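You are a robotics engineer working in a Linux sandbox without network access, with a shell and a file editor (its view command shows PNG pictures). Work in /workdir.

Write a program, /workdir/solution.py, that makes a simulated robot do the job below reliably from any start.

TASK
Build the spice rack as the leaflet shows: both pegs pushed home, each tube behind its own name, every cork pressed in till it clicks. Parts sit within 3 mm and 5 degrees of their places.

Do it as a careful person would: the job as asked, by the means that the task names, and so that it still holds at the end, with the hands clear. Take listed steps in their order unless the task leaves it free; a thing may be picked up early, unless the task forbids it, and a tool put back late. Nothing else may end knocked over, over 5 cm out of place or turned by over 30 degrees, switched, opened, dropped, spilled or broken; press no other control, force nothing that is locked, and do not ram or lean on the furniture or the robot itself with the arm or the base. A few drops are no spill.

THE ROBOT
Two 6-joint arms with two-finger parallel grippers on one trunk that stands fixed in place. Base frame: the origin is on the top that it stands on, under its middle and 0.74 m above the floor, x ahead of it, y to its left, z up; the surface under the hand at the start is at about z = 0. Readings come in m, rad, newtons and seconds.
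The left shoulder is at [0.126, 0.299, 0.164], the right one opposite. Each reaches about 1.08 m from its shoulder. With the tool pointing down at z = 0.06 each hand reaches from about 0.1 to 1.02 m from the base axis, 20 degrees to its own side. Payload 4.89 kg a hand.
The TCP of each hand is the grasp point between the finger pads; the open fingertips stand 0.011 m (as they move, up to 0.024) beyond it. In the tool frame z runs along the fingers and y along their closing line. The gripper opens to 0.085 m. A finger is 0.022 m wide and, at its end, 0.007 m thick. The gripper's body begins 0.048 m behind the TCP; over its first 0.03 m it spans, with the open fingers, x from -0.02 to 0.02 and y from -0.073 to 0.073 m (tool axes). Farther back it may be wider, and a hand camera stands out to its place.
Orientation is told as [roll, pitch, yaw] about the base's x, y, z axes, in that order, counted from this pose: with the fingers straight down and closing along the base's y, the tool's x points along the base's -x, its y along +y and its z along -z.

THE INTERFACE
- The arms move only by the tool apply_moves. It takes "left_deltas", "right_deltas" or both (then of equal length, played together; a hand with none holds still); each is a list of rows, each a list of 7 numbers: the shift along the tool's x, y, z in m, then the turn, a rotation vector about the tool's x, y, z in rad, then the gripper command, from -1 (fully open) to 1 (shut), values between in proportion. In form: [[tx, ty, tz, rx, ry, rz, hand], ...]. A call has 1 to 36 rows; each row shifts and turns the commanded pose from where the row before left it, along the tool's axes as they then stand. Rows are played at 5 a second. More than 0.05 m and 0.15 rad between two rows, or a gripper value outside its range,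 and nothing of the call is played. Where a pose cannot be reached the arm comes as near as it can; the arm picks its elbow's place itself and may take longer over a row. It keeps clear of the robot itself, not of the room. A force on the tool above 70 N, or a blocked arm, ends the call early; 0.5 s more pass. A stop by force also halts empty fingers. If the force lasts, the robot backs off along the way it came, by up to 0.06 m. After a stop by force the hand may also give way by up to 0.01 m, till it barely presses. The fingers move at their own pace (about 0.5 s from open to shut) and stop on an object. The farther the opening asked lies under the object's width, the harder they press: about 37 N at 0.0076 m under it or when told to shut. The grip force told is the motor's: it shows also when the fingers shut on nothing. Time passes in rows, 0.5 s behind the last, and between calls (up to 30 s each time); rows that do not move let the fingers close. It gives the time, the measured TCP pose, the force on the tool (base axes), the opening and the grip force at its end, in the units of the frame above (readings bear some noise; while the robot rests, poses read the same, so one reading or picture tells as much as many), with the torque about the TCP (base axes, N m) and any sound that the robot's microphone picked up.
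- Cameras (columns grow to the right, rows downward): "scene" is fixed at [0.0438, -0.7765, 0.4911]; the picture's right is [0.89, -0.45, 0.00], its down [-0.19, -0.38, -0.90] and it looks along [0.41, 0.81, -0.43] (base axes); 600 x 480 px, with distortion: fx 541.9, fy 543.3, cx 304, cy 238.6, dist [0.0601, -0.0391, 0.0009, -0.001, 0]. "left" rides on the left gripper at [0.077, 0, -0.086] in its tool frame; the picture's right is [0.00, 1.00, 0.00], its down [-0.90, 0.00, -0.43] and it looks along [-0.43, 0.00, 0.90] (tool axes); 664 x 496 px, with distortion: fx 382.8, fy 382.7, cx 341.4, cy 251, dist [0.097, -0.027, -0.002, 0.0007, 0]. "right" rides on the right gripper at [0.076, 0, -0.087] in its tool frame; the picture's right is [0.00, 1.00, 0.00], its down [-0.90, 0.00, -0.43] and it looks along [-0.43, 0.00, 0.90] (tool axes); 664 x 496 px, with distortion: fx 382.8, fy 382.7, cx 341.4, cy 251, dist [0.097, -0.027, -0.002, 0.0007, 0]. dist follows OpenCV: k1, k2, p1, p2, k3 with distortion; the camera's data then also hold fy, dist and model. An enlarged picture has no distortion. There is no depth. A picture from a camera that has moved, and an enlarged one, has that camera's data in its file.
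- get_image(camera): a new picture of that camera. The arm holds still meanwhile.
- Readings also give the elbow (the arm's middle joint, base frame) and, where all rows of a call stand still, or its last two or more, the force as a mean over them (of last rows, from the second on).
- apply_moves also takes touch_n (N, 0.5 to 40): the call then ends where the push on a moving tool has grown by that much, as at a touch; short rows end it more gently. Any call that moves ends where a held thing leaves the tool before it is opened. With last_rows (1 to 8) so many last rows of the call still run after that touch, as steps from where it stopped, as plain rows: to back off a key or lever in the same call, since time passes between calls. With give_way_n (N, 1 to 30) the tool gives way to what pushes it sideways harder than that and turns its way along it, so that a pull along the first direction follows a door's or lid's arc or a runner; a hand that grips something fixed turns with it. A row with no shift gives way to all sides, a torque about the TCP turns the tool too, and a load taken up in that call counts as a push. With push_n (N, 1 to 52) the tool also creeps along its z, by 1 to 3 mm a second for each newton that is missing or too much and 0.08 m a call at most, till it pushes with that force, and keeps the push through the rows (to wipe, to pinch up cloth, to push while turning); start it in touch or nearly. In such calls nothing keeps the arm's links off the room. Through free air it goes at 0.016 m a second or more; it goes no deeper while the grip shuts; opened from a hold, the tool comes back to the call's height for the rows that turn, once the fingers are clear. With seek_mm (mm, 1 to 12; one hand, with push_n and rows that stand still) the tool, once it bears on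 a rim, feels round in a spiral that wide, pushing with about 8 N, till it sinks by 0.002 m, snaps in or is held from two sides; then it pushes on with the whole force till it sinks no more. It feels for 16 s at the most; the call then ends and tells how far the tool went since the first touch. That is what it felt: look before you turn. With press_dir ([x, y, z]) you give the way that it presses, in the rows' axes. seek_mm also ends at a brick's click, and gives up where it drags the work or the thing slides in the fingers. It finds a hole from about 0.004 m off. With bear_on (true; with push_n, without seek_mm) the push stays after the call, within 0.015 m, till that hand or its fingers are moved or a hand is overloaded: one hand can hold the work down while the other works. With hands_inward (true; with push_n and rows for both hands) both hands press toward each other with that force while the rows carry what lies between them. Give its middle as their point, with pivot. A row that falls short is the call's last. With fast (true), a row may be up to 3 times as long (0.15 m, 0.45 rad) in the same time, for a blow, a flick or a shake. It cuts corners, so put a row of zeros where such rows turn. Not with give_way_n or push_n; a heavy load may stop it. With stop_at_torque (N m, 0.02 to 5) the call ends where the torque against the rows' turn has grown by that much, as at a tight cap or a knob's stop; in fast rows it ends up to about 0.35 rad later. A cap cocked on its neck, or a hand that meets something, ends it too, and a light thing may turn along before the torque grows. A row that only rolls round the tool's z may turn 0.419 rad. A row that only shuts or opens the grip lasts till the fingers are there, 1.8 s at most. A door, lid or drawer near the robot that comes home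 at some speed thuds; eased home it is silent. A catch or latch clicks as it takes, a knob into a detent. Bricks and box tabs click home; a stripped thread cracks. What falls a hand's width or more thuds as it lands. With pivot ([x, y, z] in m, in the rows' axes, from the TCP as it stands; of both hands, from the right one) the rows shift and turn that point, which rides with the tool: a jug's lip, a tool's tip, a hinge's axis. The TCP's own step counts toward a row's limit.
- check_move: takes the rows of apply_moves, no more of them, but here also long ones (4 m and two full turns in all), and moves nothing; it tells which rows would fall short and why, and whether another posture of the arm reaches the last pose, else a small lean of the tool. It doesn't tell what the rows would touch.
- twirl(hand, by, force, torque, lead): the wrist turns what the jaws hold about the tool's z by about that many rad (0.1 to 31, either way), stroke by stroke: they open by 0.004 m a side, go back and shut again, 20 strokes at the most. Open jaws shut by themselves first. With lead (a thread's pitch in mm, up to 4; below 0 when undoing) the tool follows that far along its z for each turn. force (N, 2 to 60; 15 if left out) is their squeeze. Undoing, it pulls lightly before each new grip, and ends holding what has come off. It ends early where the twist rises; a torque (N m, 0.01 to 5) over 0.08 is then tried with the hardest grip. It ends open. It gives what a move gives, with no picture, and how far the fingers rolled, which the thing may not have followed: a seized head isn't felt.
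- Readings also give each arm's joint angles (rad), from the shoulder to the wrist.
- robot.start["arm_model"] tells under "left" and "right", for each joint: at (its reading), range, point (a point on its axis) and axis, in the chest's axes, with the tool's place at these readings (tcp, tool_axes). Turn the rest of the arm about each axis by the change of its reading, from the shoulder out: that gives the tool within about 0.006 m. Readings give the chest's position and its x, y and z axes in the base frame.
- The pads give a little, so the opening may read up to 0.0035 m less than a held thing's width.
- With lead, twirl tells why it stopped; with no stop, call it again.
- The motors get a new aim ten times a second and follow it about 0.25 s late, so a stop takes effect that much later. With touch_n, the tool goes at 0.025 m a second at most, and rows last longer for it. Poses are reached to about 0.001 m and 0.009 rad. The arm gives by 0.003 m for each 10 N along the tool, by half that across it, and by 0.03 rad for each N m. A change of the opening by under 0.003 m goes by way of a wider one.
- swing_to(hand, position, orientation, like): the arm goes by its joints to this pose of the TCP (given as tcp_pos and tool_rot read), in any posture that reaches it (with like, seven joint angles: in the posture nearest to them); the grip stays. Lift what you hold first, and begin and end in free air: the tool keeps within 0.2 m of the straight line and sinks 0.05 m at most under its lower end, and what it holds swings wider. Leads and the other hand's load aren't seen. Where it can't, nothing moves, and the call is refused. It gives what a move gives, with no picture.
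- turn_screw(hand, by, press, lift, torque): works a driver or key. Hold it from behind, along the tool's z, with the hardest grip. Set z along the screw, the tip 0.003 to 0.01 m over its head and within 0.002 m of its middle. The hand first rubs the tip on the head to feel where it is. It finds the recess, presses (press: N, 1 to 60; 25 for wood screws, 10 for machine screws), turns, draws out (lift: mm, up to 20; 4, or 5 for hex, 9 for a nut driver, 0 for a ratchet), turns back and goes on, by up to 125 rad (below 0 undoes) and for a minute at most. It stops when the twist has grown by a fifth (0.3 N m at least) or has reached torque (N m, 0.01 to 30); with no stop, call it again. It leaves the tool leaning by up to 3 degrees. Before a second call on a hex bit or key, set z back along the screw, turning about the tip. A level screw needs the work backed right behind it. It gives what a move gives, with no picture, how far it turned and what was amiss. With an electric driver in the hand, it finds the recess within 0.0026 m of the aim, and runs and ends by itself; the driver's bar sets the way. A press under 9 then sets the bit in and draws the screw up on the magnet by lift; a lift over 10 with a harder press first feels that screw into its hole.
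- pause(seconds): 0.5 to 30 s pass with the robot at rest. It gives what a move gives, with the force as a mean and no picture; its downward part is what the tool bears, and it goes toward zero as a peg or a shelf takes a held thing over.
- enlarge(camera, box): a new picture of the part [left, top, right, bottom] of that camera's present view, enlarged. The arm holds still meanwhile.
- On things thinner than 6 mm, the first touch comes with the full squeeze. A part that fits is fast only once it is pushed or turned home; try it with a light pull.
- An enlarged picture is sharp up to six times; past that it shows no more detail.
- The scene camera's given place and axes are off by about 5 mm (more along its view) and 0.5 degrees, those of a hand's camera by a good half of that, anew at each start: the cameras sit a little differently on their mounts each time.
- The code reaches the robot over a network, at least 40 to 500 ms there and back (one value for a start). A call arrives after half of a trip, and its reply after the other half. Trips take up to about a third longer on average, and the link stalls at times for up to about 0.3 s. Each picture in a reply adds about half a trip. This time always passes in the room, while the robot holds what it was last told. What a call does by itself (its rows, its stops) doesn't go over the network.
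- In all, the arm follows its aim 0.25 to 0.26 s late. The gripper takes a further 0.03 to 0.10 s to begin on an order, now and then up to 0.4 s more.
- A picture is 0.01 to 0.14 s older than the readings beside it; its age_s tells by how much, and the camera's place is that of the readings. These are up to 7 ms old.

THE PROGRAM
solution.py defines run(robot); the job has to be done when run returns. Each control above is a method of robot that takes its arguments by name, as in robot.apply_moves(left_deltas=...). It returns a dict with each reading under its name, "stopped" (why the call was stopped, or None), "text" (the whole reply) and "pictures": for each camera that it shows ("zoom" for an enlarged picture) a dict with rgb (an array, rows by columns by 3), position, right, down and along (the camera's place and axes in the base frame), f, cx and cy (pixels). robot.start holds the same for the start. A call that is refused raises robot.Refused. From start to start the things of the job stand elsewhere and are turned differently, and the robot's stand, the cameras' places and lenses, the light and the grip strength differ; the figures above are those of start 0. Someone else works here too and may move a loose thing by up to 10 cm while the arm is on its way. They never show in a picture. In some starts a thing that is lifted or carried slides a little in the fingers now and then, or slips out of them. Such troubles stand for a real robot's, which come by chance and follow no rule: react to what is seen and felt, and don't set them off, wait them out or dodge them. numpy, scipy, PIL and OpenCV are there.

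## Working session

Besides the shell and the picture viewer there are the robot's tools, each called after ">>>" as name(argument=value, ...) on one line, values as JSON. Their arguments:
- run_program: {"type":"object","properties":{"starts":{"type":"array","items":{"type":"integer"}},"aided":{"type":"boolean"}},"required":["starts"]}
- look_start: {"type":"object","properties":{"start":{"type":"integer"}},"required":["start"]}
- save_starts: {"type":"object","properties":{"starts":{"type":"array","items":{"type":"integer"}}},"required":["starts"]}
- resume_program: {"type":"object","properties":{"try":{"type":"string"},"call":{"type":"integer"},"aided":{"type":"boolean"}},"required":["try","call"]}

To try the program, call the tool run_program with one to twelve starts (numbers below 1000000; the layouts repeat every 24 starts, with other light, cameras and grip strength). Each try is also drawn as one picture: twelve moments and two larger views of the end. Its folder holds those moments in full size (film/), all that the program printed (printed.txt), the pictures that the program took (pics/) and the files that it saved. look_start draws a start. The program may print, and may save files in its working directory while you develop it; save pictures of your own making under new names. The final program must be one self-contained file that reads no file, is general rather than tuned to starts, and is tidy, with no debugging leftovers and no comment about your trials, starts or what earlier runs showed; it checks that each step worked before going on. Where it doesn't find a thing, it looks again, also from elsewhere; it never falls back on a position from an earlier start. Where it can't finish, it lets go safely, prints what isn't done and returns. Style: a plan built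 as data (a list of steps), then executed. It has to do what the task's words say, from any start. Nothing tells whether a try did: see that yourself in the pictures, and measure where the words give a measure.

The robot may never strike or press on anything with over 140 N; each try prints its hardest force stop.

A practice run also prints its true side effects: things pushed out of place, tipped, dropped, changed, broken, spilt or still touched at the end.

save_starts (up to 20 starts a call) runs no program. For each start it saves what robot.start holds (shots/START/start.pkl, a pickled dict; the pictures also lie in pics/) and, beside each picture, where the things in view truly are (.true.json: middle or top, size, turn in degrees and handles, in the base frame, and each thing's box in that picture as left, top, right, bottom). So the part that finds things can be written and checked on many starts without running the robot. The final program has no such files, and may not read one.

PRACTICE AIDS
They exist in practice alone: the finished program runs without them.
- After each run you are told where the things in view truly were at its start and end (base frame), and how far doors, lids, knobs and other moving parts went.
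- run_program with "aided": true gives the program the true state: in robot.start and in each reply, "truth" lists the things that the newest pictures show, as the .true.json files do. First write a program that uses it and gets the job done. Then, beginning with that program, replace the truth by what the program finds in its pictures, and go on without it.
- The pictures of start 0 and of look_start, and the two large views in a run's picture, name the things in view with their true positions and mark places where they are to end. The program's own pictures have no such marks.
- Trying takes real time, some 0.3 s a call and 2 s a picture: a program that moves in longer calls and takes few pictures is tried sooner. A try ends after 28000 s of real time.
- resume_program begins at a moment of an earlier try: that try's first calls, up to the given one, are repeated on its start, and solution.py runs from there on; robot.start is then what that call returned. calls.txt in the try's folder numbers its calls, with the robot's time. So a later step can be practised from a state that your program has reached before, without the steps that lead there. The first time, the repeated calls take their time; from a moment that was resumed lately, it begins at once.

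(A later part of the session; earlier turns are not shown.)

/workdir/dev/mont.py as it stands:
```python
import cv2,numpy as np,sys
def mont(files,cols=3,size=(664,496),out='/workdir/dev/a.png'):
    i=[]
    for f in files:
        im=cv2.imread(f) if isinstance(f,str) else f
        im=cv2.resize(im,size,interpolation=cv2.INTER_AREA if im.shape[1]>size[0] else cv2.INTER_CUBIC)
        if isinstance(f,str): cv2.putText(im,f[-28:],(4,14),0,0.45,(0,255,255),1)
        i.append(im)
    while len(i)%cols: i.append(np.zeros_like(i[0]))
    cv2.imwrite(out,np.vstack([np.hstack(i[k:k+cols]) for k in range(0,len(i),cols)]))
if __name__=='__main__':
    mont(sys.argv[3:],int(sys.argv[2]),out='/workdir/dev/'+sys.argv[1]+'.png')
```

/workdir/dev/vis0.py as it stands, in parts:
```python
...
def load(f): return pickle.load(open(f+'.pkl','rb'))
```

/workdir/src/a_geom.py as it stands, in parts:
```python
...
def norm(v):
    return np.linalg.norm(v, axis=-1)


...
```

View /workdir/dev/a.png

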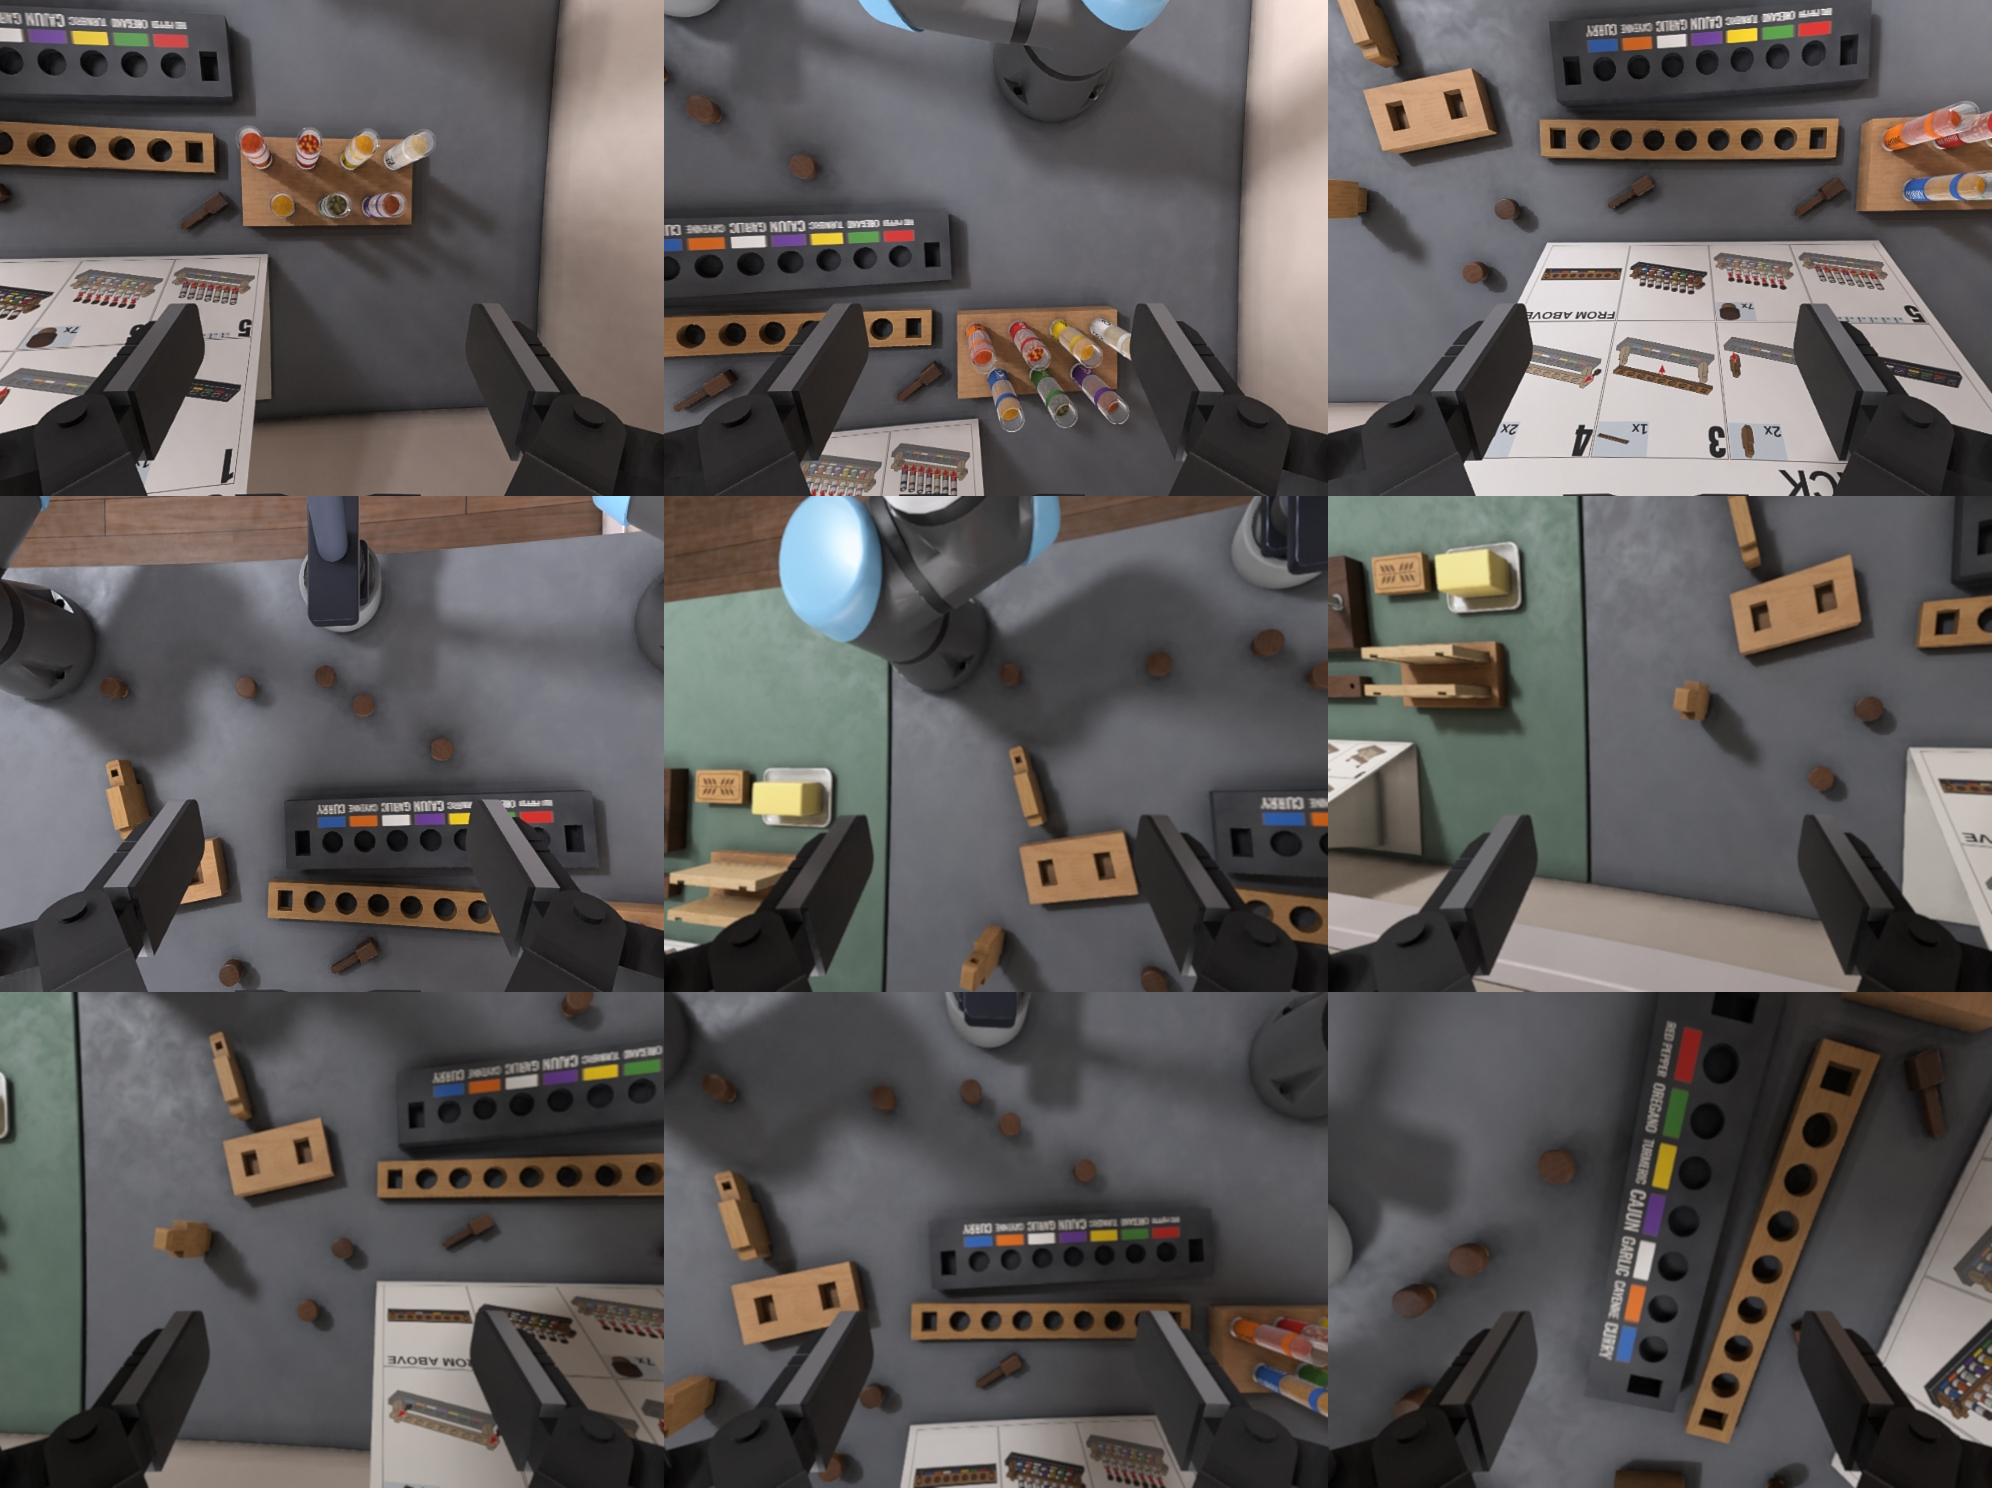

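```bash
cd /workdir; cat > dev/truth.py <<'E'
import json,glob,pickle,numpy as np,os
def truth(s):
    L=[]
    def add(t):
        if 'centre' not in t: return
        if not any(u['name']==t['name'] and np.linalg.norm(np.subtract(u['centre'],t['centre']))<.006 for u in L): L.append(t)
    for f in glob.glob(f'/workdir/shots/{s%24}/pics/*.true.json'):
        j=json.load(open(f)); j=j if isinstance(j,list) else j.get('things',j)
        for t in j: add(t)
    for f in glob.glob('/workdir/runs/01[56]_start*/survey.pkl'):
        if int(f.split('start')[1].split('/')[0])%24==s%24:
            for o in pickle.load(open(f,'rb')):
                for t in o['truth'] or []: add(t)
    return L
if __name__=='__main__':
    A={s:truth(s) for s in range(24)}
    pickle.dump(A,open('/workdir/dev/truth.pkl','wb'))
    from collections import Counter
    for s,L in A.items():
        c=Counter(t['name'].split()[-1] for t in L)
        print(s,dict(c),[(t['name'],t['centre'],t['yaw'],t['tilt']) for t in L if t.get('tilt') or ('upright' in t['name'] and t['centre'][2]>.053)])
E
python3 dev/truth.py; head -c 900 shots/0/pics/000_scene.true.json
```

```text
0 {'plinth': 1, 'upright': 2, 'peg': 2, 'rail': 1, 'tube': 7, 'stopper': 3} []
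1 {'plinth': 1, 'upright': 2, 'peg': 2, 'rail': 1, 'tube': 7, 'stopper': 4} []
2 {'plinth': 1, 'upright': 2, 'peg': 2, 'rail': 1, 'tube': 7, 'stopper': 3} []
3 {'plinth': 1, 'upright': 2, 'peg': 2, 'rail': 1, 'tube': 7, 'stopper': 3} []
4 {'plinth': 1, 'upright': 2, 'peg': 2, 'rail': 1, 'tube': 7, 'stopper': 4} []
5 {'plinth': 1, 'upright': 2, 'peg': 2, 'rail': 1, 'tube': 7, 'stopper': 3} []
6 {'plinth': 1, 'upright': 2, 'peg': 2, 'rail': 1, 'tube': 7, 'stopper': 3} []
7 {'plinth': 1, 'upright': 2, 'peg': 2, 'rail': 1, 'tube': 7, 'stopper': 3} []
8 {'plinth': 1, 'upright': 2, 'peg': 2, 'rail': 1, 'tube': 7, 'stopper': 3} []
9 {'plinth': 1, 'upright': 2, 'peg': 2, 'rail': 1, 'tube': 7, 'stopper': 3} []
10 {'plinth': 1, 'upright': 2, 'peg': 2, 'rail': 1, 'tube': 7, 'stopper': 4} []
11 {'plinth': 1, 'upright': 2, 'peg': 2, 'rail': 1, 'tube': 7, 'stopper': 7} []
12 {'plinth': 1, 'upright': 2, 'peg': 2, 'rail': 1, 'tube': 7, 'stopper': 4} []
13 {'plinth': 1, 'upright': 2, 'peg': 2, 'rail': 1, 'tube': 7, 'stopper': 3} []
14 {'plinth': 1, 'upright': 2, 'peg': 2, 'rail': 1, 'tube': 7, 'stopper': 3} []
15 {'plinth': 1, 'upright': 2, 'peg': 2, 'rail': 1, 'tube': 7, 'stopper': 3} []
16 {'plinth': 1, 'peg': 2, 'upright': 1, 'rail': 1, 'tube': 7, 'stopper': 4} []
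17 {'plinth': 1, 'upright': 2, 'peg': 2, 'rail': 1, 'tube': 7, 'stopper': 3} []
18 {'plinth': 1, 'upright': 2, 'peg': 2, 'rail': 1, 'tube': 7, 'stopper': 3} []
19 {'plinth': 1, 'upright': 2, 'peg': 2, 'rail': 1, 'tube': 7, 'stopper': 3} []
20 {'plinth': 1, 'upright': 2, 'peg': 2, 'rail': 1, 'tube': 7, 'stopper': 3} []
21 {'plinth': 1, 'upright': 2, 'peg': 2, 'rail': 1, 'tube': 7, 'stopper': 3} [('oak upright', [0.269, -0.282, 0.022], 106.0, 90)]
22 {'plinth': 1, 'upright': 2, 'peg': 2, 'rail': 1, 'tube': 7, 'stopper': 3} []
23 {'plinth': 1, 'upright': 2, 'peg': 2, 'rail': 1, 'tube': 7, 'stopper': 3} []
{"time_s": 0.0, "things": [{"name": "slate plinth", "centre": [0.29, 0.102, 0.012], "size": [0.36, 0.085, 0.024], "yaw": -89.0, "tilt": 0, "foot_top_z": [0.0, 0.024], "box": [167, 215, 276, 318]}, {"name": "oak upright", "centre": [0.318, -0.203, 0.051], "size": [0.018, 0.044, 0.101], "yaw": 105.0, "tilt": 0, "foot_top_z": [0.0, 0.101], "box": [282, 287, 314, 357]}, {"name": "walnut peg", "centre": [0.472, 0.208, 0.008], "size": [0.016, 0.064, 0.016], "yaw": 157.0, "tilt": 0, "foot_top_z": [0.0, 0.016], "box": [277, 214, 284, 230]}, {"name": "oak upright", "centre": [0.305, -0.389, 0.051], "size": [0.018, 0.044, 0.101], "yaw": -29.0, "tilt": 0, "foot_top_z": [0.0, 0.101], "box": [350, 367, 371, 452]}, {"name": "walnut peg", "centre": [0.459, -0.06, 0.008], "size": [0.016, 0.064, 0.016], "yaw": -107.0, "tilt": 0, "foot_top_z": [0.0, 0.016], "box": [317, 274, 353, 287]}, {"name": "oak rail
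```

```bash
cd /workdir; ls runs/013_start0 runs/012_start0 runs/010_start0 runs/008_start0 | head -120; python3 - <<'E'
import pickle,cv2,numpy as np,sys,glob
sys.path.insert(0,'dev'); from mont import mont
ims=[]
for f in sorted(glob.glob('runs/01[56]_start*/survey.pkl'))[:20]:
    o=pickle.load(open(f,'rb')); im=o[2]['pic']['rgb'][:,:,::-1].copy(); cv2.putText(im,f[5:16],(5,30),0,1,(0,255,255),2); ims.append(im)
mont(ims,5,size=(398,298))
E
```

```text
runs/008_start0:
calls.txt
film
film.png
g_0b.pkl
g_0b.png
g_30.pkl
g_30.png
g_30b.pkl
g_30b.png
g_open.pkl
g_open.png
own_0.pkl
own_0.png
own_30.pkl
own_30.png
own_open.pkl
own_open.png
pics
printed.txt
solution.py

runs/010_start0:
calls.txt
film
film.png
peg.pkl
peg.png
peg2.pkl
peg2.png
peg3.pkl
peg3.png
pics
printed.txt
rail.pkl
rail.png
s0a.pkl
s0a.png
s0b.pkl
s0b.png
s1a.pkl
s1a.png
s1b.pkl
s1b.png
s2a.pkl
s2a.png
s2b.pkl
s2b.png
s3a.pkl
s3a.png
s3b.pkl
s3b.png
solution.py
up0.pkl
up0.png
up0b.pkl
up0b.png
up1.pkl
up1.png
up1b.pkl
up1b.png

runs/012_start0:
calls.txt
film
film.png
p0.pkl
p0.png
p1.pkl
p1.png
peg2.pkl
peg2.png
peg3.pkl
peg3.png
pf_0.png
ph_0.png
pics
printed.txt
s3a.pkl
s3a.png
s3b.pkl
s3b.png
solution.py
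t0.pkl
t0.png
t1.pkl
t1.png
t2.pkl
t2.png
tf_0.png
tf_1.png
tf_2.png

runs/013_start0:
c0.pkl
c0.png
c1.pkl
c1.png
c2.pkl
c2.png
c3.pkl
c3.png
calls.txt
film
film.png
pics
printed.txt
s0.pkl
s0.png
s1.pkl
s1.png
s2.pkl
s2.png
s3.pkl
s3.png
s4.pkl
s4.png
s5.pkl
s5.png
s6.pkl
```

View /workdir/dev/a.png

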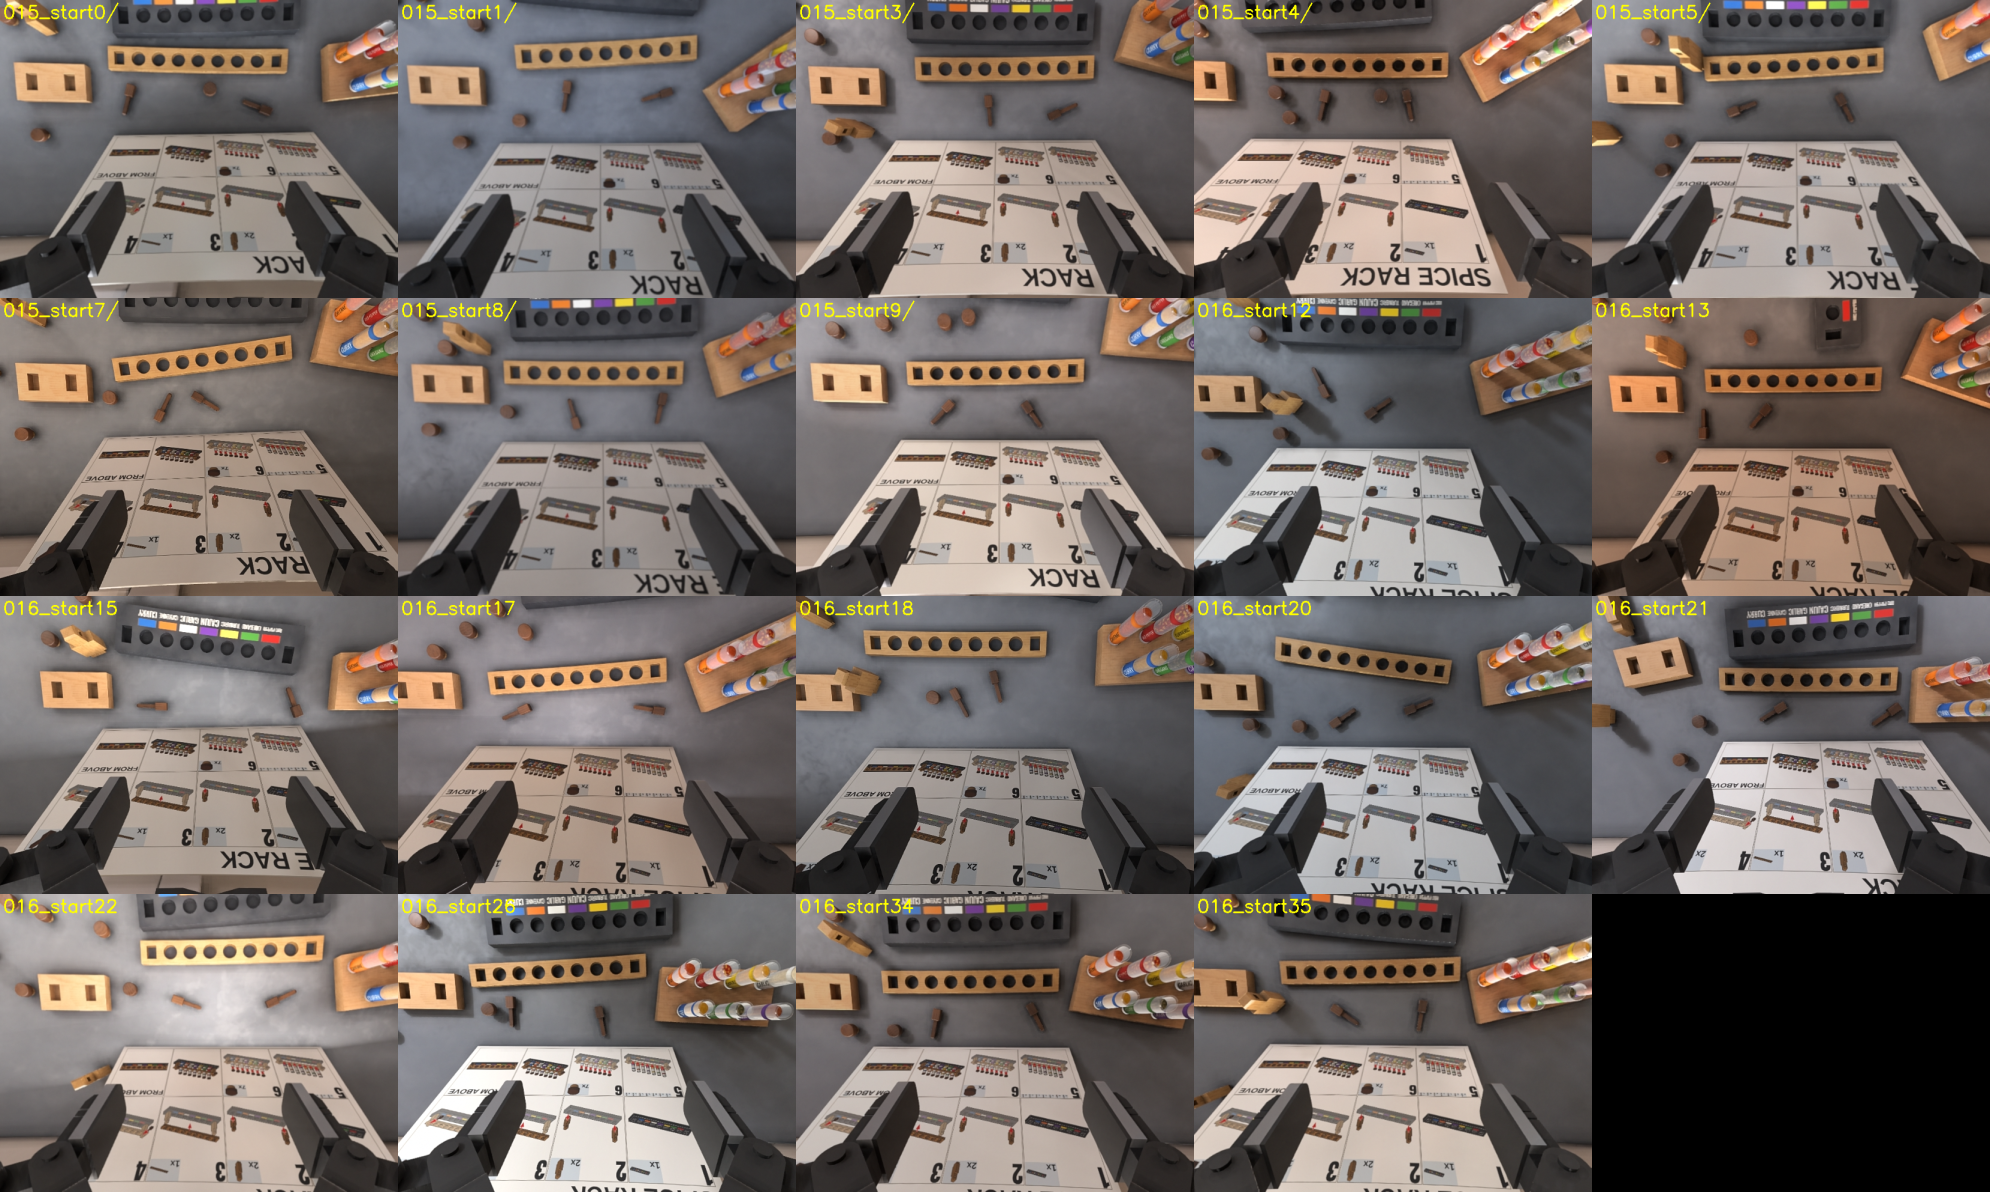

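```bash
cd /workdir; python3 dev/mont.py a 3 runs/013_start0/{t0,t1,t2,t3,c0,c1,c2,c3}.png runs/012_start0/p1.png; python3 - <<'E'
import pickle
p=pickle.load(open('/workdir/runs/013_start0/t1.pkl','rb')); print(type(p), p.keys() if isinstance(p,dict) else [type(x) for x in p])
E
cat dev/lib1.py | head -80
```

```text
<class 'dict'> dict_keys(['position', 'right', 'down', 'along', 'f', 'cx', 'cy', 'fy', 'dist', 'model', 'age_s', 'rgb', 'last'])
import numpy as np, cv2, math, pickle, json, time
from scipy.spatial.transform import Rotation as Rot
R0=np.diag([-1.,1,-1])
def rpy2R(r): return Rot.from_euler('xyz',r).as_matrix()@R0
def R2rpy(R): return Rot.from_matrix(R@R0.T).as_euler('xyz')
def Rz(a): return Rot.from_euler('z',a).as_matrix()
def Ry(a): return Rot.from_euler('y',a).as_matrix()
def fk(side,q):
    s=1 if side=='right' else -1
    q1,q2,q4,q5,q6,q7=q
    u=np.array([np.cos(q1),np.sin(q1),0]);v=np.array([-np.sin(q1),np.cos(q1),0]);z=np.array([0,0,1.])
    b=np.array([0.06,-0.42,0.164])
    sh=b+.138*v; eu=sh+.425*(np.sin(q2)*u+np.cos(q2)*z); e=eu-.131*v
    w1=e+.392*(np.sin(q2+q4)*u+np.cos(q2+q4)*z); w2=w1+.127*v
    a=q2+q4-q5; w=np.cos(a)*u-np.sin(a)*z; n=-np.sin(a)*u-np.cos(a)*z
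    w3=w2+.1*w; d=q6-np.pi/2
    zt=n*np.cos(d)-v*np.sin(d); x0=-w; y0=np.cross(zt,x0)
    xt=x0*np.cos(q7)+y0*np.sin(q7); yt=np.cross(zt,xt)
    M=np.diag([1,s,1.])
    return np.array([b,sh,eu,e,w1,w2,w3,w3+.242*zt])@M, M@np.c_[xt,yt,zt]@M
def ik(side,p,R):
    M=np.diag([1,1 if side=='right' else -1,1.])
    p=M@p;R=M@R@M; zt=R[:,2]
    d=p-.242*zt-[0.06,-0.42,0.164]
    q1=np.arctan2(d[1],d[0])-np.arcsin(.134/np.hypot(d[0],d[1]))
    u=np.array([np.cos(q1),np.sin(q1),0]);v=np.array([-np.sin(q1),np.cos(q1),0]);z=np.array([0,0,1.])
    dl=np.arcsin(-zt@v); a=np.arctan2(-zt@u,-zt[2]); w=np.cos(a)*u-np.sin(a)*z
    d=d-.1*w; r=d@u;h=d[2]
    q4=np.arccos((r*r+h*h-.425**2-.392**2)/(2*.425*.392))
    q2=np.arctan2(r,h)-np.arctan2(.392*np.sin(q4),.425+.392*np.cos(q4))
    return np.array([q1,q2,q4,q2+q4-a,np.pi/2+dl,np.arctan2(R[:,0]@np.cross(zt,-w),R[:,0]@-w)])
CAMP=np.array([0.0765,0,-0.0865]); CAMA=np.array([-0.4305,0,0.9026])
class B:
    def __init__(s,robot):
        s.r=robot; s.last=robot.start; s.g={h:1-2*min(1,robot.start[h+'_finger_gap']/0.085) for h in('left','right')}
        for h in s.g:
            if robot.start[h+'_finger_force']>5: s.g[h]=1
        s.cmd={h:s.pose(h) for h in ('left','right')}; s.v=True
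    def pose(s,h): return np.array(s.last[h+'_tcp_pos']), rpy2R(s.last[h+'_tool_rot'])
    def play(s,h,poses,still=0,**k):
        p0,Ra=s.cmd[h]; rows=[]
        for p,R in poses:
            rows.append([float(v) for v in list(Ra.T@(p-p0))+list(Rot.from_matrix(Ra.T@R).as_rotvec())+[s.g[h]]]); p0,Ra=p,R
        rows+=[[0,0,0,0,0,0,s.g[h]]]*still
        s.cmd[h]=(p0,Ra)
        for i in range(0,len(rows),36):
            s.last=s.r.apply_moves(**{h+'_deltas':rows[i:i+36]},**k)
            ex=s.extra()
            if s.last['stopped'] or any('out of reach' in e for e in ex) or 'push_n' in k or 'give_way_n' in k: s.cmd[h]=s.pose(h);break
        pm,Rm=s.pose(h)
        if s.v: print(h,np.round(p0,4),'err',np.round((pm-p0)*1000,1),np.round(Rot.from_matrix(Rm@Ra.T).as_rotvec()*1000),'F',s.last[h+'_ft_force'],'M',s.last[h+'_moment'],'gap',s.last[h+'_finger_gap'],s.last[h+'_finger_force'],'t',s.last['time_s'],s.last['stopped'],ex)
        return s.last
    def extra(s):
        return [l for l in s.last['text'].split('\n') if not l.startswith(('time_s','left_','right_','chest','left joints','right joints'))]
    def line(s,h,p,R=None,step=0.04,rs=0.14,**k):
        p0,Ra=s.cmd[h]; p=np.array(p,float); R=Ra if R is None else R
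        rv=Rot.from_matrix(Ra.T@R).as_rotvec()
        n=max(1,int(np.ceil(max(np.linalg.norm(p-p0)/step,np.linalg.norm(rv)/rs))))
        return s.play(h,[(p0+(p-p0)*i/n,Ra@Rot.from_rotvec(rv*i/n).as_matrix()) for i in range(1,n+1)],**k)
    def rel(s,h,d,**k): return s.line(h,s.cmd[h][0]+np.array(d),**k)
    def joint(s,h,p,R,**k):
        qa=ik(h,*s.cmd[h]); qb=ik(h,np.array(p,float),R); n=1
        while True:
            ps=[fk(h,qa+(qb-qa)*i/n) for i in range(n+1)]
            if all(np.linalg.norm(a[0][-1]-b[0][-1])<.045 and Rot.from_matrix(a[1].T@b[1]).magnitude()<.14 for a,b in zip(ps,ps[1:])): break
            n+=1
        return s.play(h,[(a[0][-1],a[1]) for a in ps[1:]],**k)
    def via(s,h,p,R,z=0.22,**k):
        p0,Ra=s.cmd[h]; zz=max(p0[2],p[2],z)
        if zz>p0[2]+1e-3: s.line(h,[p0[0],p0[1],zz])
        s.joint(h,[p[0],p[1],zz],R)
        return s.line(h,p,R,**k)
    def grip(s,h,gap,**k):
        s.g[h]=1-2*gap/0.085
        return s.play(h,[],still=1,**k)
    def snap(s,c,name,box=None):
        r=s.r.get_image(camera=c) if box is None else s.r.enlarge(camera=c,box=box)
        pic=list(r['pictures'].values())[0]
        cv2.imwrite(name+'.png',pic['rgb'][:,:,::-1]); pickle.dump(dict(pic,last={k:v for k,v in s.last.items() if k!='pictures'}),open(name+'.pkl','wb')); return r
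def lookpose(target,dist,yaw,pitch=None):
```

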